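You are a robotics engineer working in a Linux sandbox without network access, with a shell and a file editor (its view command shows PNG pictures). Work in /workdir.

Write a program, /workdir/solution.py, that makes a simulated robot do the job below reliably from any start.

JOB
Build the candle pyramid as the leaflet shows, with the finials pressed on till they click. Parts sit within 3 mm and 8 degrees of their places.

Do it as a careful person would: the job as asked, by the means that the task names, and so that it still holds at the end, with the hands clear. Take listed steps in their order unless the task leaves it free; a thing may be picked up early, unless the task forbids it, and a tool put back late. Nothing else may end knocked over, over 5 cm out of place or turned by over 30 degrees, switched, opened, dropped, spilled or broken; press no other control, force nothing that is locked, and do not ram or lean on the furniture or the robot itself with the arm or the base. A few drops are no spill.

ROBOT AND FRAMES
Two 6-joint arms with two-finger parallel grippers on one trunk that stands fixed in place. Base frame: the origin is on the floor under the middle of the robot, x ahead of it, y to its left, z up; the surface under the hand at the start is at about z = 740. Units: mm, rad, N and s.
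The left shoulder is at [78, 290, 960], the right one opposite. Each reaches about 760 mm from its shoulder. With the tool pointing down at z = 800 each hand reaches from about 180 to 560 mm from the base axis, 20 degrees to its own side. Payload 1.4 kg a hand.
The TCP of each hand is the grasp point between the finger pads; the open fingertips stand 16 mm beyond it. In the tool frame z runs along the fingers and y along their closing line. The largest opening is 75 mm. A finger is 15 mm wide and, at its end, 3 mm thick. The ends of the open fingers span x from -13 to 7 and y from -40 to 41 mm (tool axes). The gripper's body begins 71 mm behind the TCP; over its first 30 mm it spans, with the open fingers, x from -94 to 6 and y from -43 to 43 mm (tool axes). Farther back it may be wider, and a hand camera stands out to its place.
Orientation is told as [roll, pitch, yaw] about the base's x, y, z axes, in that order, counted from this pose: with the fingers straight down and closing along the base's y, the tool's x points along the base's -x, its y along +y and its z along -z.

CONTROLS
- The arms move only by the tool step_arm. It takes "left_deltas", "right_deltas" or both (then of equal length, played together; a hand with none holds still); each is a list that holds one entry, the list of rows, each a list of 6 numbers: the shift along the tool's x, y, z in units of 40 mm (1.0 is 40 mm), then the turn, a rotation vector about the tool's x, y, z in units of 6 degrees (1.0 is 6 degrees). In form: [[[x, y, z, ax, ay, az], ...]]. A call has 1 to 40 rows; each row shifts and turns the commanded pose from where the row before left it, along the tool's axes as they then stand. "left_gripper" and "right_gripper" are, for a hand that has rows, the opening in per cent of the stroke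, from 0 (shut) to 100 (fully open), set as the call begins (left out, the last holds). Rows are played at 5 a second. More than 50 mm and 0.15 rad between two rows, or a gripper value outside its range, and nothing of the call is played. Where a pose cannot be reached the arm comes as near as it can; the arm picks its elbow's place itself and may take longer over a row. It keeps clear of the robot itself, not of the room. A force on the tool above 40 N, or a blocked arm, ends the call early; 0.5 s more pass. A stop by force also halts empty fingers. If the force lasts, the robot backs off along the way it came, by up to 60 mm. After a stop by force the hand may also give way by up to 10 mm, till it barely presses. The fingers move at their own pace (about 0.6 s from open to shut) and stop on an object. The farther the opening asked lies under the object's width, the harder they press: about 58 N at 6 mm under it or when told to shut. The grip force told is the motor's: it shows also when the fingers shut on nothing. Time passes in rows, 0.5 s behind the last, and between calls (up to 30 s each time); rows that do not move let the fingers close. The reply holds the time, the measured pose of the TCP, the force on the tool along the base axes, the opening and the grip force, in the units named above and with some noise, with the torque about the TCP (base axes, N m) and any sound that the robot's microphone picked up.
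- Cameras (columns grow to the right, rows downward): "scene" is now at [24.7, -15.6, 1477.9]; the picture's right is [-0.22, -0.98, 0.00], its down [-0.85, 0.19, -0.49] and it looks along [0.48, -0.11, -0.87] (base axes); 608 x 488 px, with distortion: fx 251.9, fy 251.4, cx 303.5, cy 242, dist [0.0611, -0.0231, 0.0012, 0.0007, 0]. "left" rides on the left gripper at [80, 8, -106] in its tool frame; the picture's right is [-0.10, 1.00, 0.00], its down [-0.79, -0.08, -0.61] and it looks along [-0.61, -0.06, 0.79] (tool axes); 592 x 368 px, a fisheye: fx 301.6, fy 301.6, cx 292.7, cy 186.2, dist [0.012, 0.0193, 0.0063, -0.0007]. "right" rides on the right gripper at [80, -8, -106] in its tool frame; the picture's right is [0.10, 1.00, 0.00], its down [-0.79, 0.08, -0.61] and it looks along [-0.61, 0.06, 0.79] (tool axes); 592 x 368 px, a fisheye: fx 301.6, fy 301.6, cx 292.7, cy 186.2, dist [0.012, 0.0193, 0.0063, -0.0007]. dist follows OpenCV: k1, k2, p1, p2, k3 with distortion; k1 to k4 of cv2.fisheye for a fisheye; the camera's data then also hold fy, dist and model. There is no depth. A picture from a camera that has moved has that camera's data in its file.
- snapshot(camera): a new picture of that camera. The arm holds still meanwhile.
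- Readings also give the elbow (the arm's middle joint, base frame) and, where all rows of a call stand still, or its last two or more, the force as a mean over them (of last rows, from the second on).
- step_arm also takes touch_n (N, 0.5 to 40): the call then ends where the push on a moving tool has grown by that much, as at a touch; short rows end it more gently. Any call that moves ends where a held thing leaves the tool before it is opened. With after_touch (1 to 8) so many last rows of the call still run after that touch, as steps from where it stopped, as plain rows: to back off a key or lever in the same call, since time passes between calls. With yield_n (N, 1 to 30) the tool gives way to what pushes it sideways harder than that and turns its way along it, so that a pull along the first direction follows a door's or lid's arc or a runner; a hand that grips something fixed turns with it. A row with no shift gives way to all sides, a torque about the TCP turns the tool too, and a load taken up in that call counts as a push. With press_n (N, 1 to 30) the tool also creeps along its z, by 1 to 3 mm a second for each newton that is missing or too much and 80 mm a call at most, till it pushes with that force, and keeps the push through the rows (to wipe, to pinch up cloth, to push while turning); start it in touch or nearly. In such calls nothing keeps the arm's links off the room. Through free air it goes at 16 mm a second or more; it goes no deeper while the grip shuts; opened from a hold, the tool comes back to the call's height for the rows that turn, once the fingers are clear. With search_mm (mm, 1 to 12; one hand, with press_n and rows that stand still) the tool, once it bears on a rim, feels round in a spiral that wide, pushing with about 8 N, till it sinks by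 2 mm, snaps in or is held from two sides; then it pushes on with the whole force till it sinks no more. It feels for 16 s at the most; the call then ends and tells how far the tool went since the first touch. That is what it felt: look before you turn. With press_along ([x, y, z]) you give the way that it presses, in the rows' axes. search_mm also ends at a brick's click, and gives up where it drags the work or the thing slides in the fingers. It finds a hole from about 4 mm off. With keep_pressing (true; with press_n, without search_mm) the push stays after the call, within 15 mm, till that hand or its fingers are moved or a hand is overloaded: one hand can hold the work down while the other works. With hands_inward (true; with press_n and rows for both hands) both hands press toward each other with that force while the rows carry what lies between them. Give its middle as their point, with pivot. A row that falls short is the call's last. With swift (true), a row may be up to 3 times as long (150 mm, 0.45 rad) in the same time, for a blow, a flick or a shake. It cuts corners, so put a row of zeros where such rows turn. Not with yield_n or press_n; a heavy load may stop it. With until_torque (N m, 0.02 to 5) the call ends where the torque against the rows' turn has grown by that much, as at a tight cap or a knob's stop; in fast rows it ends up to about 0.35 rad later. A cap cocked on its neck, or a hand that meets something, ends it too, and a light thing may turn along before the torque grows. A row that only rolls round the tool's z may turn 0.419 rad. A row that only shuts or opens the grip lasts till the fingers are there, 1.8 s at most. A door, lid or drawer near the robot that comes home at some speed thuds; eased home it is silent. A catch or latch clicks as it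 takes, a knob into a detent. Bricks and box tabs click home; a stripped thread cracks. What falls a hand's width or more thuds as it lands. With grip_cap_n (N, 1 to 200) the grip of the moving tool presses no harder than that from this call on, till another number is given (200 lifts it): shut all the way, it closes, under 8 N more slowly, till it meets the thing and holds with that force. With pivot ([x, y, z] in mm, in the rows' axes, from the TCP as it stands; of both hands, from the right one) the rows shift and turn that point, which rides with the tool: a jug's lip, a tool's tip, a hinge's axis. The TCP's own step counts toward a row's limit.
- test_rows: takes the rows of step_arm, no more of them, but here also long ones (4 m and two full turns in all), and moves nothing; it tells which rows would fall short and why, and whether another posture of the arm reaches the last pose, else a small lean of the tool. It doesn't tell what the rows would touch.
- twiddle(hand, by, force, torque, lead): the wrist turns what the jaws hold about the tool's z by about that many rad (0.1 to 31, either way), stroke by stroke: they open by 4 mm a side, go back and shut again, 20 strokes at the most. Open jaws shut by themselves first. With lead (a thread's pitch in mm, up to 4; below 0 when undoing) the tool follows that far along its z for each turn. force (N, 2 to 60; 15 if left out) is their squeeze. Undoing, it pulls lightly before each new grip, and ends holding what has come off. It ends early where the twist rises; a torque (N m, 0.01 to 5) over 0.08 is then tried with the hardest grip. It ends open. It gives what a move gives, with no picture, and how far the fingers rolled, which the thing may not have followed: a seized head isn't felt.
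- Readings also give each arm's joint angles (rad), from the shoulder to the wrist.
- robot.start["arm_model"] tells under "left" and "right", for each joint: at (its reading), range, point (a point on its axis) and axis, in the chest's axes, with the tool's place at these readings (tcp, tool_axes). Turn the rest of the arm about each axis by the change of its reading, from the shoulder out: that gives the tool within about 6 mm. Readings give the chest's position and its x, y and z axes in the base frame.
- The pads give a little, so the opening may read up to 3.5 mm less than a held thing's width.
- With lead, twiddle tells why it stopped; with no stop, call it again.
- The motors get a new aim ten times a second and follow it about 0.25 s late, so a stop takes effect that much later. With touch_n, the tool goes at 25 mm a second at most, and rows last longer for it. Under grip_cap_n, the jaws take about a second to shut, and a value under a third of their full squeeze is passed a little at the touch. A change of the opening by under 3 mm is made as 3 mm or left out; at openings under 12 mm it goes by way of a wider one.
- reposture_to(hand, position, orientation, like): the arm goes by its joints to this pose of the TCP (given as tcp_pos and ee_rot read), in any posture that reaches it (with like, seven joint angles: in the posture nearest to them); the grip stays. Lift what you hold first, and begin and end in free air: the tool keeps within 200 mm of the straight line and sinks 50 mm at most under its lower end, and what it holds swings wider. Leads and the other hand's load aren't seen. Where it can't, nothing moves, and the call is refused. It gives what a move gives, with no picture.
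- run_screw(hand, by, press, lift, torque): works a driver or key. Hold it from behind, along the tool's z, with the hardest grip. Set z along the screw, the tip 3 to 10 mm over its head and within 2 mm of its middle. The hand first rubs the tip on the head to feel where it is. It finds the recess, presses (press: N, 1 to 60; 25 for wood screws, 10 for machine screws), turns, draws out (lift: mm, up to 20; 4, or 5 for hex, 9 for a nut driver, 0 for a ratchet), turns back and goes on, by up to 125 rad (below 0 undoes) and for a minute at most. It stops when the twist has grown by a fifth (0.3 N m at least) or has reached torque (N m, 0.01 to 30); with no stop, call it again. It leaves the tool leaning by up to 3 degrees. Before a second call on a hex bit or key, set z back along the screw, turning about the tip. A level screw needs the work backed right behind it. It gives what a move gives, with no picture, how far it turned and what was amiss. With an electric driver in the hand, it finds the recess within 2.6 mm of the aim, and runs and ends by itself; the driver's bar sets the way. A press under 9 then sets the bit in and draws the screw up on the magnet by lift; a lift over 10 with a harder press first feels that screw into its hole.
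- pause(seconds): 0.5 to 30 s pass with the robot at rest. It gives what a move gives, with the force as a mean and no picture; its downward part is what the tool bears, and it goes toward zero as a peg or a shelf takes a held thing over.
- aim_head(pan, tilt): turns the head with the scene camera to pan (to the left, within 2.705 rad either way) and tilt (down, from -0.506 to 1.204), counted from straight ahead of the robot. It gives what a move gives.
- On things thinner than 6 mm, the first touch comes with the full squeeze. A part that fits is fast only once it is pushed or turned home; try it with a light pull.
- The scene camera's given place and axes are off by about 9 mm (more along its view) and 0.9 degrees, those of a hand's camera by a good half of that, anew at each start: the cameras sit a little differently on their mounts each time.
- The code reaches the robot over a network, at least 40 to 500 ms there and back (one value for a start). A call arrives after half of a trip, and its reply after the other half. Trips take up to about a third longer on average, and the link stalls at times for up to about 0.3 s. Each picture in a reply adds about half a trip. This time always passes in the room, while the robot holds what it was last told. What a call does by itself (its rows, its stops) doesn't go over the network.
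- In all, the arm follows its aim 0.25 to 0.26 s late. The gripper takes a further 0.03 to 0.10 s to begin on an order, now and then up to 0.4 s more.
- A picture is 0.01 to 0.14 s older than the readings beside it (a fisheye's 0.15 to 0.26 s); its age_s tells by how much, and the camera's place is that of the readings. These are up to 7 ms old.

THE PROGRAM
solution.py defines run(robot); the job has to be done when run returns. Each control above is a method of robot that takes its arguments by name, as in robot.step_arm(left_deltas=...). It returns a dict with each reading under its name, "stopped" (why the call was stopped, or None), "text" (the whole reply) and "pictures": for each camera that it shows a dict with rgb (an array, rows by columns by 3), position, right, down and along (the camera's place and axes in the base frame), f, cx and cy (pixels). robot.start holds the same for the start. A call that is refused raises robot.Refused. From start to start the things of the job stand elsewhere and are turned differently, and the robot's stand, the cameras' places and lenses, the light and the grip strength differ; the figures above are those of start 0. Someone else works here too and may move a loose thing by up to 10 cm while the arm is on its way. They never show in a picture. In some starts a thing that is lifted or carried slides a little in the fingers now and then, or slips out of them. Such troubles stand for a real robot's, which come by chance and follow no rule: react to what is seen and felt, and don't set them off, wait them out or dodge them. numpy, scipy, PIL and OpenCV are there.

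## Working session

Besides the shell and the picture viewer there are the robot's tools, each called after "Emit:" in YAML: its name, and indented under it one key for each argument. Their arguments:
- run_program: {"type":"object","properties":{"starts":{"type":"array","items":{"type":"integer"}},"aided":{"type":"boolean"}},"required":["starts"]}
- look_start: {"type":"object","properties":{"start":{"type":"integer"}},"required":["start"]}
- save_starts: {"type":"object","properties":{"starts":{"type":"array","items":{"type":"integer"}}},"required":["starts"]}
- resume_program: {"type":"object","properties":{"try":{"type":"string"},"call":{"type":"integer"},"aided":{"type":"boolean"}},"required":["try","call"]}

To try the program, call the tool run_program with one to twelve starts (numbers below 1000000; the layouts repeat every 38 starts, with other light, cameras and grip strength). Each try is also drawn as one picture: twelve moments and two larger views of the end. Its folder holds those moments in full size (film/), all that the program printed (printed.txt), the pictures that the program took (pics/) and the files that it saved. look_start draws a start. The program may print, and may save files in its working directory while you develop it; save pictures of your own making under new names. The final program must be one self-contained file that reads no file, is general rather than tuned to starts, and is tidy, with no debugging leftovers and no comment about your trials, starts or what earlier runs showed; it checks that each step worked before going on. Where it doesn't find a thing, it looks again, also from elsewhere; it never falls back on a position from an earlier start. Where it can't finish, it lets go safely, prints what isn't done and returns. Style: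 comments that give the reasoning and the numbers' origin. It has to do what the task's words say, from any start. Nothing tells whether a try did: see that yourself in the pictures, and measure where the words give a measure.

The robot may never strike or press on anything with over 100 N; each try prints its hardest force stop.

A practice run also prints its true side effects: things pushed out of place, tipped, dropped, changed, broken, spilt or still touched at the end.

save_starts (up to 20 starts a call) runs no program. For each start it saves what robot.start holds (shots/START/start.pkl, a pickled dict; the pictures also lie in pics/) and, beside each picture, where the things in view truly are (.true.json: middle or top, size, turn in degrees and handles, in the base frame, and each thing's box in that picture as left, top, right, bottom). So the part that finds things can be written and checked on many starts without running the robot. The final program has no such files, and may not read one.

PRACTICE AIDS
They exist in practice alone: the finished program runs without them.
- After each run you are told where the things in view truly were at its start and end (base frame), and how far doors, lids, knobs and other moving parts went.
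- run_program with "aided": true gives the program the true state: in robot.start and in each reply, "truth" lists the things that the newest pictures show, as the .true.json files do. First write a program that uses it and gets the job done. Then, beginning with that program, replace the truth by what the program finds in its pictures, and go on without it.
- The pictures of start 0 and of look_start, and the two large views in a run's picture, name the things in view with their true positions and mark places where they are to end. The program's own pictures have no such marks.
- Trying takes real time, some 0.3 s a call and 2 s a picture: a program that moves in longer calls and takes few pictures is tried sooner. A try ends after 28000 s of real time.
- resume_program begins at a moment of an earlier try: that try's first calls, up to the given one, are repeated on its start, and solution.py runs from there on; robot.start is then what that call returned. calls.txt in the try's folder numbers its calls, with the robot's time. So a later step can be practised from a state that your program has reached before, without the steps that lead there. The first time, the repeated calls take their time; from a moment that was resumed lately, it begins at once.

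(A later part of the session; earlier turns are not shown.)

View /workdir/tmp/a.png

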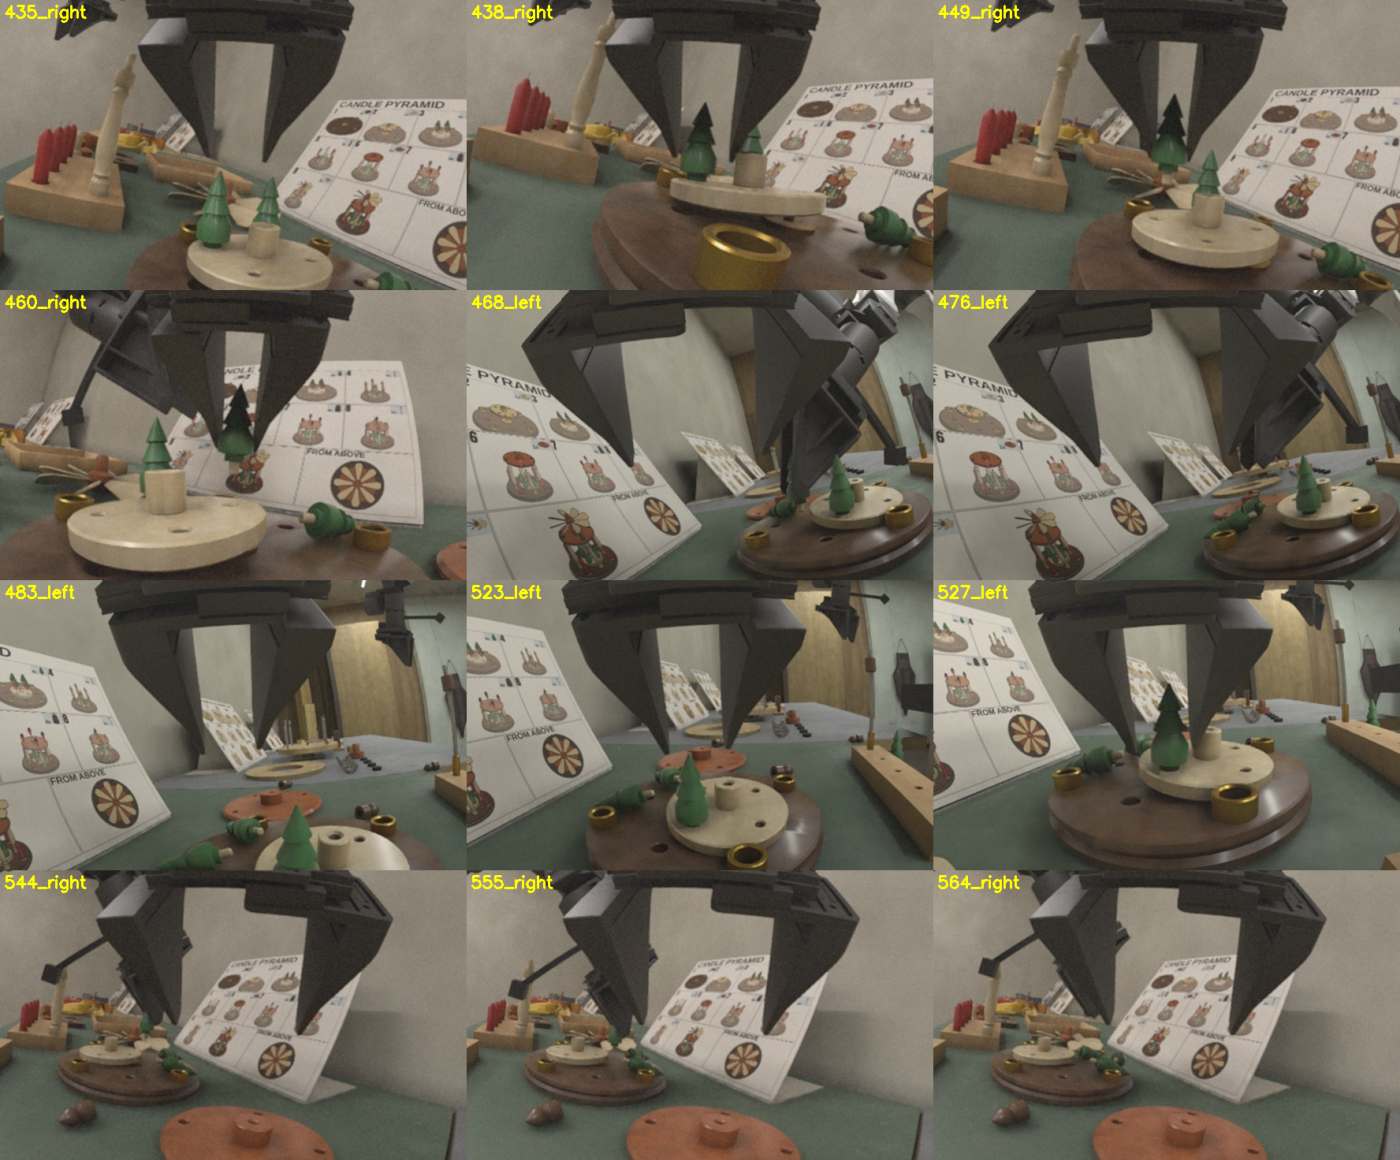

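```bash
cd /workdir; sed -n 95,385p src/p4_arm.py; cat src/dev_job.py exp.py
```

```text
class Arm(Node):
    """One arm. As a node it is the true pose of its tool, as well as that is known.

    A joint moves only while its aim leads it by more than its friction allows. So a joint that
    is to move gets that lead, and one that is to stay gets too little, which locks it. What is
    read is the motor, which has play; so a locked motor is still held to a known side of its play.
    """
    STIFFNESS = np.array([80, 80, 80, 10, 10, 10]) * 1000.0     # N mm / rad, from pushes on the bench
    FRICTION = np.array([13.5, 26, 19, 22, 22, 17]) / 1000      # the usual lead at which a joint begins to move
    HOLD = np.array([0.6, 0, 0, 0.25, 0.5, 0.5])                # of the friction; weight does it for the others
    LOADED = np.array([0, 0.88, 0.7, 0.3, 0, 0])                # how friction grows with the weight's lever
    WEIGHT_AT = np.array([-25, 0, -100])                        # about the middle of the hand, in the tool's frame
    GIVE = 0.25                                                 # mm / N by which the readings sink under a push
    SCATTER = 0.6                                               # mm by which the robot misses each new aim

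    def __init__(self, robot, name):
        super().__init__(np.eye(4), sigmas(2.5, 2, 0.3, 0.3))
        self.robot, self.name, self.side = robot, name, 1 if name == "left" else -1
        self.calibration = Calibration(self.side)
        # The camera's nominal seat, as the robot's description gives it.
        self.mount = frame([80, 8 * self.side, -106], turn_z((90 + 5.6 * self.side) * DEG) @ turn_x(-37.66 * DEG))
        self.fingers = [Thing(shape, np.eye(4), FIXED, self) for shape in FINGERS]
        self.hand = self.fingers + [Thing(PALM, np.eye(4), FIXED, self)]
        self.parked = np.array([0.7 * self.side, 0.1, 1.65, 1.2, 0, 0])
        self.held, self.grip_width = None, 0.0
        self.pops = 0               # how many finials it has bumped loose
        self.trim = np.eye(4)       # what the last look has changed in the tool's pose
        self.sense = np.ones(6)     # to which side of its play each motor is held
        # For each joint: the lead at which it rests unloaded, and the further lead that friction takes.
        self.leads = np.c_[np.zeros(6), self.FRICTION]
        self.doubt = np.tile(np.diag([0.005, 0.005]) ** 2, (6, 1, 1))
        self.read(robot.start)
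        self.aim, self.calls_since_pin = self.motors, np.inf

    def motors_in(self, reply):
        """The joint readings, sharpened with the tool's pose, which is told in finer steps."""
        told, flip = reply[self.name + "_joint angles"], -self.side
        angles = np.array([flip * told[0], told[1], told[3], told[4], flip * (told[5] - np.pi / 2), flip * told[6]])
        rotation = Rotation.from_euler("xyz", reply[self.name + "_ee_rot"]).as_matrix() @ attitude(0, 0)
        pose = frame(np.subtract(reply[self.name + "_tcp_pos"], [60, 300 * self.side, 960]), rotation)
        misfits = twist_of(inverse(pose) @ tool_pose(angles + 1e-5 * np.eye(7, 6))) / np.repeat([0.1, 0.001], 3)
        rates = np.r_[(misfits[:6] - misfits[6]).T / 1e-5, np.eye(6) / 0.0006]
        return angles - np.linalg.lstsq(rates, np.r_[misfits[6], np.zeros(6)], rcond=None)[0]

    def read(self, reply):
        self.motors, self.readings = self.motors_in(reply), reply[self.name + "_joint angles"]
        self.opening = reply[self.name + "_opening"]
        for side, finger in zip((-1, 1), self.fingers):
            finger.local = frame([0, side * self.opening / 2, 0])
        self.local = self.pose_at(self.angles)

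    @property
    def angles(self):
        return self.motors - self.calibration.play * self.sense

    def body(self):
        """The parts of the robot's body that hide the near bench from this hand's camera."""
        middle = self.calibration.root + [-60, -300 * self.side, TABLE - 960]
        return ([Thing(PEDESTAL, frame(middle + [60, y, 0]), FIXED) for y in (-300, 300)]
                + [Thing(PLATE, frame(middle + [0, y, 0]), FIXED) for y in range(-300, 301, 100)])

    def leeway(self, angles):
        """How far the joints are from their ends. The wrist meets its stop early if it is bent more than is read."""
        return leeway(angles + np.eye(6)[3] * max(self.calibration.zeros[3] + 0.03, 0))

    def is_parked(self):
        return np.abs(self.angles - self.parked).max() < 0.1

    def pose_at(self, angles):
        pose = self.calibration.pose(angles)
        return frame(pose[..., :3, 3] + self.trim[:3, 3], self.trim[:3, :3] @ pose[..., :3, :3])

    def angles_at(self, pose):
        plain = frame(pose[..., :3, 3] - self.trim[:3, 3], self.trim[:3, :3].T @ pose[..., :3, :3])
        return self.calibration.angles(plain)

    def keep_trim(self):
        """Keeps what a look has changed in the tool's pose, for the moves near here."""
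        plain = self.calibration.pose(self.angles)
        self.trim = frame(self.local[:3, 3] - plain[:3, 3], self.local[:3, :3] @ plain[:3, :3].T)

    def drop_trim(self):
        self.trim = np.eye(4)
        self.local = self.pose_at(self.angles)

    def rates(self, point):
        """How a point that rides with the tool moves with each joint, in mm / rad."""
        places = moved(self.pose_at(self.angles + 1e-5 * np.eye(7, 6)), moved(inverse(self.pose), point)[None])[:, 0]
        return (places[:6] - places[6]).T / 1e-5

    def play(self, aims, opening=None):
        """Sends aims for the joints as rows, split where a row would be over the robot's limits."""
        rows = [self.aim]
        for aim in np.clip(aims, LOWEST + 0.003, HIGHEST - 0.003):
            rows.extend(between(rows[-1], aim, strides(rows[-1], aim, 48, 0.145)))
        poses = tool_pose(np.array(rows))
        deltas = (twist_of(inverse(poses[:-1]) @ poses[1:]) / np.repeat([40, 6 * DEG], 3)).round(7)
        grip = {} if opening is None else {self.name + "_gripper": float(np.clip(opening / 0.75, 0, 100))}
        for first in range(0, len(deltas), 40):
            reply = self.robot.step_arm(**{self.name + "_deltas": [deltas[first:first + 40].tolist()]}, **grip)
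            self.listen(reply)
            if reply.get("heard") or reply["stopped"] or "short by" in reply["text"]: note(" HEARD", reply.get("heard"), reply["stopped"], *re.findall(r"row \d+:.*", reply["text"])[:1])  #DEV
            self.calls_since_pin += 1
            self.read(reply)
            self.check_rows(reply, rows[first:])
        self.aim = rows[-1]

    def listen(self, reply):
        """A finial snaps on and pops off: the held one, or one that this arm has bumped, which may snap back."""
        own = self.held and self.held.shape is FINIAL
        for sound in re.findall("snap|click|pop", str(reply.get("heard"))):
            if sound == "pop" and own and self.held.clicked:
                self.held.clicked = False
            elif sound == "pop":
                self.pops += 1
            elif self.pops:
                self.pops -= 1
            elif own:
                self.held.clicked = True

    def check_rows(self, reply, rows):
        """Raises if the robot has not played all rows, after working out where that has left its aim."""
        short = re.search(r"row (\d+): [^;]*; short by ([\d.]+) mm and ([\d.]+) rad", reply["text"])
        if reply["stopped"] or "as far as the arm can" in reply["text"] and not short:
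            self.aim = self.motors.copy()
        elif short:
            start, end = rows[int(short[1]) - 1:][:2]
            # The shortfall is told in whole millimetres and degrees.
            row = twist_of(inverse(tool_pose(start)) @ tool_pose(end)).reshape(2, 3)
            length, shortfall = np.linalg.norm(row, axis=1) / [1, DEG], [float(short[2]), float(short[3]) / DEG]
            self.aim = end + (start - end) * min(length @ shortfall / (length @ length + 1e-9), 1)
        else:
            return
        self.calls_since_pin = np.inf
        raise Stopped(f"the {self.name} arm stopped: {reply['stopped'] or 'a row fell short'}")

    def pin_aim(self):
        """Tells the robot the aim outright. Rows are only steps, so their errors add up, to 10 mm in 400 calls."""
        pose = shifted(tool_pose(self.aim), [60, 300 * self.side, 960])
        orientation = Rotation.from_matrix(pose[:3, :3] @ attitude(0, 0)).as_euler("xyz")
        with contextlib.suppress(self.robot.Refused):
            reply = self.robot.reposture_to(hand=self.name, position=pose[:3, 3].tolist(),
                                            orientation=orientation.tolist(), like=list(self.readings))
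            note("  pin", self.name, (self.motors_in(reply) - self.motors) * 1000, reply["stopped"])  #DEV
            self.read(reply)
            self.calls_since_pin = np.inf if reply["stopped"] else 0

    def scatter(self):
        """By how much each joint misses: its share of the robot's scatter, and its own stick and slip."""
        steps = tool_angles(shifted(tool_pose(self.angles), 0.01 * np.eye(3))) - self.angles
        return np.hypot(np.linalg.norm(steps, axis=0) * self.SCATTER / 0.01, 0.0015)

    def follow(self, path, opening=None, learn=True):
        """Moves the joints through a path, a row to each point. Contact would spoil the learning."""
        start = here = self.angles
        if leeway(np.array(path)).min() < min(leeway(start), 0) - 0.01:
            raise Trouble(f"the {self.name} arm does not reach")
        if self.held and self.held.clicked and np.any(path != start):
            raise Trouble(f"the {self.held.shape.name} has snapped on early")
        rest, hold, way, aims = self.leads[:, 0], self.HOLD * self.sense, np.zeros(6), []
        for goal in path:
            way = np.where(np.abs(goal - here) > 0.001, np.sign(goal - here), way)
            here = np.where(way * (goal - here) > 0, goal, here)
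            friction = self.leads[:, 1] * self.loading(here)
            if not aims:
                # A first row takes up the play and most of the friction, so that all joints set off together.
                aims.append(start + rest + friction * np.where(way, 0.75 * way, hold))
            aims.append(here + rest + friction * np.where(way, way, hold))
        self.play(aims + [aims[-1], here + rest + friction * hold], opening)
        self.doubt += np.diag([0.002, 0.003]) ** 2 * (np.abs(here - start).max() + 0.03)
        if learn:
            self.learn(aims[-1], way * self.loading(here))

    def loading(self, angles):
        return 1 + self.LOADED * weight_levers(angles)

    def learn(self, aim, way):
        """A Kalman step on the leads of the joints that have just been sent that way."""
        scatter = self.scatter()
        for joint in np.flatnonzero(way):
            rate = np.array([1, way[joint]])
            spread = np.sqrt(rate @ self.doubt[joint] @ rate + scatter[joint] ** 2)
            gain = self.doubt[joint] @ rate / spread ** 2
            error = np.clip(aim[joint] - self.angles[joint] - rate @ self.leads[joint], -3 * spread, 3 * spread)
            self.doubt[joint] -= np.outer(gain, rate @ self.doubt[joint])
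            if way[joint] * self.HOLD[joint] * self.sense[joint] < 0 < way[joint] * error:
                # Falling short says nothing of the friction here: with too much of it, the hold pulls the joint back.
                gain = np.array([gain @ rate, 0])
            self.leads[joint] += gain * error
            if abs(error) > 2.5 * spread:   # if that comes again, it is learnt faster
                self.doubt[joint] += np.diag([0.002, 0.003]) ** 2
        self.leads[:, 1] = self.leads[:, 1].clip(0.35 * self.FRICTION, 2 * self.FRICTION)

    def sweep(self, goal, opening=None):
        """Moves briskly to a set of joint angles. There the motors are held the way they bear the hand's weight."""
        if self.calls_since_pin > 20:
            self.pin_aim()
        start = self.angles
        heights = moved(tool_pose(goal + self.calibration.zeros + 1e-3 * np.eye(7, 6)), self.WEIGHT_AT[None])[:, 0, 2]
        self.sense = np.where(heights[:6] > heights[6] - 1e-9, 1, -1)
        shares = np.cumsum([0.35, 0.7] + [1] * max(strides(start, goal, 36, 0.11) - 2, 0) + [0.65, 0.3, 0.1])
        self.follow(start + (goal - start) * shares[:, None] / shares[-1], opening)

    def glide(self, goal, stride=10.0, **options):
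        """Moves the tool in a straight line, by that many mm a row, and eases in at the end."""
        step = twist_of(inverse(self.pose) @ goal)
        count = int(max(np.linalg.norm(step[:3]) / stride, np.linalg.norm(step[3:]) / 0.05))
        shares = np.cumsum([1] * count + [0.7, 0.3])
        path = self.angles_at(self.pose @ np.array([twist(step * share / shares[-1]) for share in shares]))
        # A joint with hardly any way to go would stray farther than that, so it stays locked.
        self.follow(np.where(np.abs(path - self.angles).max(0) < 0.004, self.angles, path), **options)

    def settle(self, goal, point, within, along=1.3, askew=1.2 * DEG):
        """Nudges the tool till a point that rides with it is within so many mm of where the goal puts it.

        Along the shoulder's arc it may be off by more, since the shoulder is what lowers it in the end.
        """
        point, boost, leads, misses = moved(inverse(self.pose), point), np.zeros(6), self.leads.copy(), []
        for attempt in range(14):
            miss = moved(goal, point) - moved(self.pose, point)
            tilt = turn_vector(self.pose[:3, :3] @ goal[:3, :3].T)
            misses.append(miss)
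            if attempt > 2 and miss[2] < -1.5 and np.linalg.norm(miss) > 3 + 2 * np.ptp(misses[-4:], axis=0).max():
                # It rests on something, and what it has learnt from that is wrong.
                self.leads = leads
                self.relax()
                break
            if attempt < 8 and (np.linalg.norm(tilt) > 1.3 * askew or np.linalg.norm(miss) > 6):
                self.follow(between(self.angles, self.angles_at(goal), 3))
                continue
            # The more nudges have missed, the likelier the next one makes it worse.
            arc, enough = unit(self.rates(moved(self.pose, point))[:, 1]), within * (1 + (attempt / 10) ** 3)
            if np.linalg.norm(np.cross(miss, arc)) < enough and abs(miss @ arc) < max(enough, along):
                break
            step, before = self.nudge(goal, moved(self.pose, point), within, along, askew), self.angles
            self.follow(between(before, before + step + np.sign(step) * boost, 2))
            boost = np.where(np.abs(self.angles - before) < 0.0007, boost + 0.0008, 0) * (step != 0)
        note("    settle", attempt, miss, tilt / DEG)  #DEV
        if np.linalg.norm(moved(goal, point) - moved(self.pose, point)) > 6:
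            raise Trouble(f"the {self.name} arm does not get to where it is sent")

    def nudge(self, goal, point, within, along, askew):
        """The step of the shoulder and two more joints that mends the miss with the least scatter and tilt."""
        miss, rates = moved(goal @ inverse(self.pose), point) - point, self.rates(point)
        tilt, arc = turn_vector(self.pose[:3, :3] @ goal[:3, :3].T), unit(rates[:, 1])
        axes = turn_vector(self.pose_at(self.angles + 1e-5 * np.eye(6))[:, :3, :3] @ self.pose[:3, :3].T) / 1e-5
        levers = np.linalg.norm(np.cross(rates.T, arc), axis=1)
        scatter, choices = self.scatter() * np.hypot(levers, 0.3 * arc @ rates), []
        for pair in itertools.combinations((0, 2, 3, 4, 5), 2):
            step = np.zeros(6)
            step[[1, *pair]] = np.linalg.lstsq(rates[:, [1, *pair]], miss, rcond=1e-6)[0]
            step[np.abs(step) * levers < 0.6 * within] = 0
            rest = (miss - rates @ step) @ arc
            step[1] = rest / np.linalg.norm(rates[:, 1])
            cost = (scatter[step != 0] ** 2).sum() + ((miss - rates @ step) ** 2).sum()
            cost += (np.linalg.norm(tilt + step @ axes) / askew) ** 4 + 100 * (leeway(self.angles + step) < 0)
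            step[1] *= abs(rest) > 0.7 * along
            choices.append((cost, np.sign(step) * np.maximum(np.abs(step), 0.0011)))
        return min(choices, key=lambda choice: choice[0])[1]

    def dip(self, depth, point):
        """Lowers the point by the shoulder alone, since one joint cannot stray from its arc."""
        self.follow(between(self.angles, self.angles - np.eye(6)[1] * depth / self.rates(point)[2, 1], 3), learn=False)

    def relax(self):
        """Takes back a push, slowly, lest the arm springs up. After a stop the robot has done so itself."""
        if np.any(self.aim != self.motors):
            hold = self.leads[:, 1] * self.loading(self.angles) * self.HOLD * self.sense
            self.play(between(self.aim, self.angles + self.leads[:, 0] + hold, 6))

    def grip(self, opening):
        """Moves the fingers. A jolt as they touch may stop the call halfway, so it is then given again."""
        for _ in range(3):
            with contextlib.suppress(Stopped):
                return self.play([self.aim] * 4, opening)
        raise Trouble(f"the {self.name} hand is caught")

    def push(self, force, point, stir=0.0):
        """Pushes down at a point with that force, through the joints' stiffness.

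        A small sideways force that goes round once helps a peg off the chamfer that it rests on.
        """
        forces = np.r_[stir * level(np.arange(8 * (stir > 0)) * 45 * DEG), np.zeros((1, 3))] - force * UP
        leads = forces @ self.rates(point) / self.STIFFNESS
        friction = self.leads[:, 1] * self.loading(self.angles)
        aims = self.motors + self.leads[:, 0] + leads + np.clip(leads, -friction, friction)
        self.play(np.r_[between(self.aim, aims[0], 4), aims[1:]])


import io, os
LOG=open('log.txt','w'); CLOCK=[None]; SEEN=[0]
def note(*a): print('%4d'%(CLOCK[0].n if CLOCK[0] else 0),*['%.2f'%x if isinstance(x,(float,np.floating)) else x for x in a],file=LOG,flush=True)
def sounds(t): return [l[:90] for l in dict.fromkeys(t.split("\n")) if any(w in l.lower() for w in('sound','click','thud','slid','slip','heard'))]
def seen(b,views,fits,subjects):
    SEEN[0]+=1; ims=[]
    for v in views:
        F=[f for (w,t),f in fits.items() if w is v]; c=v.project(subjects[-1].place*.6+subjects[-1].middle*.4); R=110 if subjects[-1].shape.radius<30 else 170
        im=cv2.resize((np.clip((v.rgb/255.)**.75*1.15,0,1)*255).astype(np.uint8),None,fx=3,fy=3,interpolation=cv2.INTER_CUBIC)
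        for f in F:
            W=getattr(f,'weights',None)
            if W is None or len(W)!=len(f.pixels): W=np.zeros(len(f.pixels))
            for p,w in zip(f.pixels,W): cv2.circle(im,tuple(int(x) for x in((p+.5)*3-.5)*16),22,(0,255,255) if w>.4 else (255,0,255),-1,cv2.LINE_AA,4)
        c=np.clip(c,R,v.size-R).astype(int); im=im[3*(c[1]-R):3*(c[1]+R),3*(c[0]-R):3*(c[0]+R)][::-1,::-1,::-1]
        ims.append(cv2.resize(im,(600,600),interpolation=cv2.INTER_AREA))
    cv2.imwrite('look%03d.jpg'%SEEN[0],np.hstack(ims))
    note('  look',SEEN[0],' | '.join(' '.join('%s%d'%(t.shape.name[:2],f.quality*100) for (w,t),f in fits.items() if w is v) for v in views),
         'arm',twist_of(inverse(views[0].parent.pose_at(views[0].parent.angles))@views[0].parent.local)[:3].round(1))
class Pick(pickle.Pickler):
    def persistent_id(s,o):
        if isinstance(o,Recorder): return ('robot',)
        if isinstance(o,Shape): return ('shape',ALL_SHAPES.index(o))
        if isinstance(o,type) and globals().get(o.__name__) is o and o.__module__==Shape.__module__: return ('class',o.__name__)
class Unpick(pickle.Unpickler):
    def persistent_load(s,p): return CLOCK[0] if p[0]=='robot' else ALL_SHAPES[p[1]] if p[0]=='shape' else globals()[p[1]]
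ALL_SHAPES=[BASE,TURNTABLE,CROWN,WHEEL,PILLAR,CANDLE,TREE,FINIAL,SHAFT,WIDE_RACK,LONG_RACK,LEAFLET,SLEEVE,*FINGERS,PALM,WRIST,CUP,BAR]
def checkpoint(b,label=''):
    v,b.views=b.views,[]
    with open('state%d.pkl'%CLOCK[0].n,'wb') as f: Pick(f).dump(b)
    b.views=v; note('CHECKPOINT',label,'t=%.0f'%CLOCK[0].time,'cpu=%.0f'%time.process_time(),'mem=%d'%(__import__('resource').getrusage(0).ru_maxrss/1024))
    if os.path.exists('/workdir/tmp/stop_at') and label==open('/workdir/tmp/stop_at').read().strip(): raise RuntimeError('stop at')
def begin(robot,cls):
    CLOCK[0]=r=Recorder(robot)
    if robot.start['time_s']>1:
        f=open('/workdir/tmp/resume.txt').read().strip(); r.n=int(f.split('state')[-1][:-4]); b=Unpick(open(f,'rb')).load(); b.__class__=cls
        if not hasattr(b,'casts'): b.casts=old_casts(f)
        for a in b.arms:
            if not hasattr(a,'calls_since_pin'): a.calls_since_pin=np.inf; a.readings=robot.start[a.name+'_joint angles']
        return b
    return cls(r)
def old_casts(f):
    import glob
    return {c:bench_tint(cv2.imread(sorted(glob.glob(os.path.dirname(f)+'/pics/*_%s.*g'%c))[0])[...,::-1]) for c in('left','right','scene')}
TROUBLES=[0]
def trouble_hook(b):
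    TROUBLES[0]+=1
    if os.path.exists('/workdir/tmp/stop_on_trouble') or TROUBLES[0]>13 or CLOCK[0].time>5000: traceback.print_exc(file=LOG); raise RuntimeError('stop')
def run(robot):
    b=begin(robot,Builder)
    try: b.build(); note('DONE')
    except Exception: traceback.print_exc(file=LOG,chain=False); LOG.flush()
```

```bash
cd /workdir && sed -n 255,290p runs/058_start2064/calls.txt | tr '\n' ';'; echo; grep -h "left the tool" -A3 runs/0[34]*/log.txt | cut -c1-150 | head -50; grep -h "  look" runs/046_start140/log.txt | sed -n 12,24p
```

```text
255 602.7 s step_arm;256 604.4 s step_arm;257 607.6 s step_arm;258 613.2 s step_arm;259 616.6 s step_arm;260 617.5 s reposture_to;261 623.5 s step_arm;262 623.7 s snapshot;263 627.1 s step_arm;264 627.3 s snapshot;265 630.8 s step_arm;266 631.0 s snapshot;267 635.8 s step_arm;268 636.0 s snapshot;269 639.5 s step_arm;270 639.7 s snapshot;271 642.8 s step_arm;272 643.0 s snapshot;273 647.2 s step_arm;274 647.5 s snapshot;275 650.9 s step_arm;276 651.1 s snapshot;277 655.6 s step_arm;278 655.8 s snapshot;279 660.9 s step_arm;280 661.1 s snapshot;281 665.6 s step_arm;282 672.1 s step_arm;283 672.3 s snapshot;284 675.7 s step_arm;285 676.0 s snapshot;286 683.3 s step_arm;287 683.5 s snapshot;288 689.7 s step_arm;289 690.0 s snapshot;290 694.9 s step_arm;
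 763  HEARD None stopped in row 8 (left hand): the held thing left the tool; the commanded pose is now the measured one
 763 TROUBLE the left arm stopped: stopped in row 8 (left hand): the held thing left the tool; the commanded pose is now the measured one
 765 TROUBLE2 the crown has left the fingers
 798   find crown 0.86/0.85@[496, -95, 752]
 798 FETCH crown for [441.72 113.95 870.43] cost 2.04
--
1169  HEARD None stopped in row 10 (left hand): the held thing left the tool; the commanded pose is now the measured one
1169 TROUBLE the left arm stopped: stopped in row 10 (left hand): the held thing left the tool; the commanded pose is now the measured one
1170 TROUBLE2 the vane wheel has left the fingers
1191   fallen tr70 tr76 tr82 tr82 pi62 pi82 pi86 pi74 ca95 ca96 ca96 ca95 fi92 fi88 fi78 fi79 fa71
1191   find vane wheel 0.90/0.53@[540, 274, 763] 0.22/0.26@[312, 504, 763]
--
 102  HEARD None stopped in row 5 (left hand): the held thing left the tool; the commanded pose is now the measured one
 102 TROUBLE the left arm stopped: stopped in row 5 (left hand): the held thing left the tool; the commanded pose is now the measured one
 104   pin left [-0.08  0.11  0.17  0.04  0.02 -0.01] None
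 105 TROUBLE2 the finial has left the fingers
 134   fallen
--
1056  HEARD None stopped in row 7 (left hand): the held thing left the tool; the commanded pose is now the measured one
1056 TROUBLE the left arm stopped: stopped in row 7 (left hand): the held thing left the tool; the commanded pose is now the measured one
1057   pin left [-0.63  0.34 -0.05  0.2   0.08 -0.15] None
1058 TROUBLE2 the vane wheel has left the fingers
1079   spin 0.06 [ 0 -3 -3 -3]
--
1087  HEARD None stopped in row 9 (left hand): the held thing left the tool; the commanded pose is now the measured one
1087 TROUBLE the left arm stopped: stopped in row 9 (left hand): the held thing left the tool; the commanded pose is now the measured one
1089   pin left [ 0.22  0.17  0.   -0.04  0.77  0.04] None
1090 TROUBLE2 the vane wheel has left the fingers
1113   spin -179.73 [ 0  0 -2 -2]
--
 876  HEARD None stopped in row 6 (right hand): the held thing left the tool; the commanded pose is now the measured one
 876 TROUBLE the right arm stopped: stopped in row 6 (right hand): the held thing left the tool; the commanded pose is now the measured one
 878   pin right [-0.25  0.15  0.06 -0.06  0.11 -0.07] None
 879 TROUBLE2 the finial has left the fingers
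 881   pin left [-0.02  0.01 -0.01 -0.02  1.06  0.99] None
--
 247  HEARD None stopped in row 2 (right hand): the held thing left the tool; the commanded pose is now the measured one
 247 TROUBLE the right arm stopped: stopped in row 2 (right hand): the held thing left the tool; the commanded pose is now the measured one
 249   pin right [-0.    0.2   0.41 -0.65 -0.    0.  ] None
 250 TROUBLE2 the tree has left the fingers
 254   pin left [ 8.38  0.07  0.46 -0.83  1.81 -0.  ] None
 115   look 12 va69 ba65 tu64 | lo94 cr65 ba60 tu83 arm [ 0.2  0.1 -0.6]
 119   look 13 va67 ba64 tu68 | lo93 cr67 ba62 tu77 arm [ 0.1 -0.3 -0.1]
 125   look 14 va74 ba75 tu83 | lo94 cr68 ba65 tu78 arm [-0.5  0.1  0.4]
 131   look 15 ba67 wi94 tr82 arm [ 1.3 -0.3 -2.6]
 134   look 16 lo98 ba61 tr70 arm [-0.1  1.6 -0.5]
 137   look 17 ba66 wi94 tr72 arm [-0.5 -1.6  0.7]
 144   look 18 va73 ba75 tu74 tr71 | cr55 ba68 tu85 tr59 arm [-1.   0.1 -1.5]
 155   look 19 va69 ba74 tu80 tr66 | cr59 ba66 tu85 tr48 arm [ 0.2 -0.1 -0.7]
 159   look 20 va69 ba75 tu80 tr64 | cr60 ba67 tu85 tr54 arm [ 0.2 -0.1  0.1]
 162   look 21 va70 ba73 tu82 tr68 | cr65 ba66 tu81 tr56 arm [-0.3 -0.2 -0.2]
 167   look 22 va72 ba74 tu79 tr79 | cr60 ba65 tu81 tr72 arm [0.1 0.1 0.5]
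 176   look 23 lo95 ba68 tr78 arm [ 1.8 -1.2 -0.6]
 182   look 24 lo94 ba68 tr71 arm [0.3 0.  0.2]
```

```bash
cd /workdir && python - <<'E'
import glob,re,numpy as np
rows=[]
for f in sorted(glob.glob('runs/04[0-6]*/log.txt')+glob.glob('runs/03[89]*/log.txt')):
    step=None
    for l in open(f):
        if 'FETCH' in l: step=l.split()[2]; deliver=False
        if ' deliver SEAT' in l: deliver=True
        if 'CHECKPOINT' in l: deliver=False
        if '  look' in l and step=='tree' and deliver:
            q=[int(x) for x in re.findall(r'tu(\d+)',l)]
            if q: rows.append((max(q),f[5:-8],l.strip()[:90]))
rows.sort(); print(len(rows),np.percentile([r[0] for r in rows],[1,2,5,25,50]))
for r in rows[:16]: print(r)
E
grep -h "fallen" runs/04[3-6]*/log.txt | grep -E "[a-z]{2}[0-4][0-9]?( |$)" | head -20
```

```text
1096 [48. 57. 63. 70. 74.]
(26, '043_start48', '450   look 41 va73 ba45 tu23 tr74 | lo59 va72 ba51 tu26 tr44 arm [-0.5 -0.3 -0.2]')
(34, '041_start48', '449   look 75 lo87 ba54 tu34 tr61 | ba52 tu34 tr48 arm [ 0.3  0.2 -0.1]')
(40, '046_start134', '268   look 34 cr44 ba59 tu40 tr65 | va63 ba53 tu35 tr54 arm [-0.5 -0.1  0.1]')
(46, '041_start63', '296   look 45 ba57 tu46 tr65 | lo97 va71 ba61 tu31 tr70 arm [-1.1 -1.4 -0. ]')
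(46, '043_start48', '429   look 37 va75 ba69 tu40 tr80 | lo58 va68 ba62 tu46 tr57 arm [ 0.8 -0.2  0.5]')
(46, '043_start48', '442   look 39 va73 ba67 tu38 tr76 | lo59 va70 ba61 tu46 tr43 arm [-0.1 -0.   0.4]')
(46, '046_start123', '331   look 49 cr69 ba59 tu46 tr70 | va72 ba60 tu35 tr70 arm [-0.4 -0.2 -0.3]')
(48, '041_start48', '164   look 22 lo87 ba54 tu48 tr65 | lo69 cr64 ba53 tu27 tr60 arm [ 0.7  0.2 -0.2]')
(48, '041_start48', '550   look 84 ba53 tu48 tr74 | cr62 ba54 tu33 tr53 arm [-0.7 -0.3 -0.5]')
(48, '043_start48', '438   look 38 va75 ba67 tu40 tr75 | lo58 va71 ba61 tu48 tr37 arm [-0.1  0.  -0.2]')
(48, '043_start48', '446   look 40 va76 ba64 tu40 tr75 | lo59 va72 ba62 tu48 tr44 arm [ 0.2 -0.2 -0.4]')
(48, '044_start100', '260   look 38 va74 cr82 ba58 tu48 tr71 | lo68 va62 ba58 tu30 tr62 arm [-0.1  0.  -0.2]')
(50, '043_start48', '823   look 92 va81 cr80 ba66 tu49 tr82 | lo92 va77 ba64 tu50 tr63 arm [0.3 0.5 0. ]')
(52, '038_start30', '282   look 31 lo78 ba53 tu52 tr70 | lo44 ba38 tu20 tr30 arm [ 0.3  0.6 -0.1]')
(53, '041_start48', '209   look 30 lo84 ba58 tu53 tr66 | lo62 cr61 ba58 tu46 tr49 arm [ 0.4  0.2 -0.2]')
(54, '038_start27', '153   look 21 ba55 tu38 tr66 | cr79 lo69 ba57 tu54 tr37 arm [-0.7  0.2 -0.4]')
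 363   fallen tr58 tr53 tr13
 407   fallen tr32 tr15 tr9
 577   fallen tr42
 629   fallen tr34
 708   fallen tr70 tr33 tr82
 823   fallen tr58 tr20 tr84 tr83
 868   fallen tr83 tr35 tr90 tr88
1060   fallen tr81 tr20 tr89 tr89
 528   fallen tr42 tr40 tr42 tr59 pi86 pi84 pi86
 742   fallen tr73 tr69 tr79 tr76 pi86 pi91 pi81 pi82 ca92 ca42 ca96
 791   fallen tr80 tr83 tr48 tr79 pi80 pi80 pi83 pi83 ca90 ca96 ca94 ca92
 861   fallen tr42 tr42 tr42 tr42 pi42 pi42 pi42 pi76 ca42 ca42 ca42 ca42
 906   fallen tr42 tr42 tr42 tr42 pi42 pi42 pi42 pi42 ca42 ca42 ca42 ca42
 948   fallen tr42 tr42 tr42 tr42 pi42 pi42 pi42 pi42 ca42 ca42 ca42 ca42
1001   fallen tr42 tr42 tr42 tr42 pi42 pi42 pi42 pi42 ca42 ca97 ca42 ca42
1076   fallen tr42 tr42 tr42 tr42 pi42 pi42 pi42 pi42 ca89 ca42 ca42 ca97
1161   fallen tr42 tr42 tr42 tr42 pi42 pi42 pi42 pi42 ca42 ca42 ca42 ca42
1201   fallen tr42 tr42 tr42 tr42 pi42 pi42 pi42 pi42 ca42 ca42 ca42 ca42
 255   fallen tr80 tr43
 448   fallen tr53 tr42 tr58 tr60 pi86
```

```bash
cd /workdir && cat > cm.py <<'E'
"""cm.py RUN lo hi: the calls between these picture numbers, with their durations"""
import sys,glob
r=sys.argv[1]; P=sorted((int(f.split('/')[-1].split('_')[0]),f.split('_')[-1][0]) for f in glob.glob(f'/workdir/runs/{r}/pics/*.png'))[3:]
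k=0;t=0;n=0
for l in open(f'/workdir/runs/{r}/calls.txt'):
    c,s,_,name=l.split()[:4]; s=float(s)
    if name=='snapshot': n=P[k][0]; name='PIC%d%s'%P[k]; k+=1
    if int(sys.argv[2])<=n<int(sys.argv[3]): print(c,name.replace('step_arm','') ,'%.1f'%(s-t),end='; ')
    t=s
E
python cm.py 058_start2064 268 302; echo;  grep -h "HEARD.*left the tool" -B2 runs/0[34]*/log.txt | cut -c1-70 | grep -v "^--" | paste - - - | cut -c1-200
```

```text
232 PIC268l 0.3; 233  3.0; 234  2.6; 235 PIC271l 0.2; 236  2.0; 237  1.8; 238  2.5; 239 PIC275l 0.2; 240  2.8; 241 reposture_to 1.0; 242  3.5; 243  2.0; 244  1.9; 245 reposture_to 1.5; 246  5.5; 247  1.8; 248  3.1; 249 PIC286l 0.3; 250 PIC287r 0.3; 251  3.0; 252  1.7; 253  1.7; 254  1.8; 255  1.7; 256  1.7; 257  3.2; 258  5.6; 259  3.4; 260 reposture_to 0.9; 261  6.0; 262 PIC300s 0.2; 263  3.4; 
 761    at grasp [-0.72  0.87 -0.91]	 762    opening 30.80 32 [14.65 -0.2  23.13]	 763  HEARD None stopped in row 8 (left hand): the held thing left the
1168   look 181 ba70 va64 arm [ 0.2  1.1 -0.3]	1168   deliver SEAT [549.78  53.56 941.73] 0.85 [ 0.7  -0.31 -0.64]	1169  HEARD None stopped in row 10 (left hand): the held thing left th
  98     settle 1 [-0.7  -0.39  1.04] [ 0.01  1.31 -0.14]	  99   look 11 lo80 ba63 fi45 arm [ 2.5 -2.9  0.7]	 102  HEARD None stopped in row 5 (left hand): the held thing left the
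1055   look 171 ba66 va65 arm [ 0.2 -0.2  0. ]	1055   deliver SEAT [528.25 -58.74 941.63] 0.92 [ 0.69 -0.45 -0.57]	1056  HEARD None stopped in row 7 (left hand): the held thing left the
1085    at grasp [ 0.27 -0.39  0.81]	1086    opening 16.30 18 [33.37  0.43 29.4 ]	1087  HEARD None stopped in row 9 (left hand): the held thing left the
 875   look 129 lo93 ba65 fi88 arm [-0.8 -0.2 -0.7]	 875   deliver station [ 376.   -148.    748.43] 1.04 [ 0.06  0.17 -0.	 876  HEARD None stopped in row 6 (right hand): the held thing left th
 240   pin right [-0.18  0.31 -0.22  0.15  0.03 -0.07] None	 245     settle 4 [-0.41  1.61 -0.53] [-0.25  0.29 -0.06]	 247  HEARD None stopped in row 2 (right hand): the held thing left th
```

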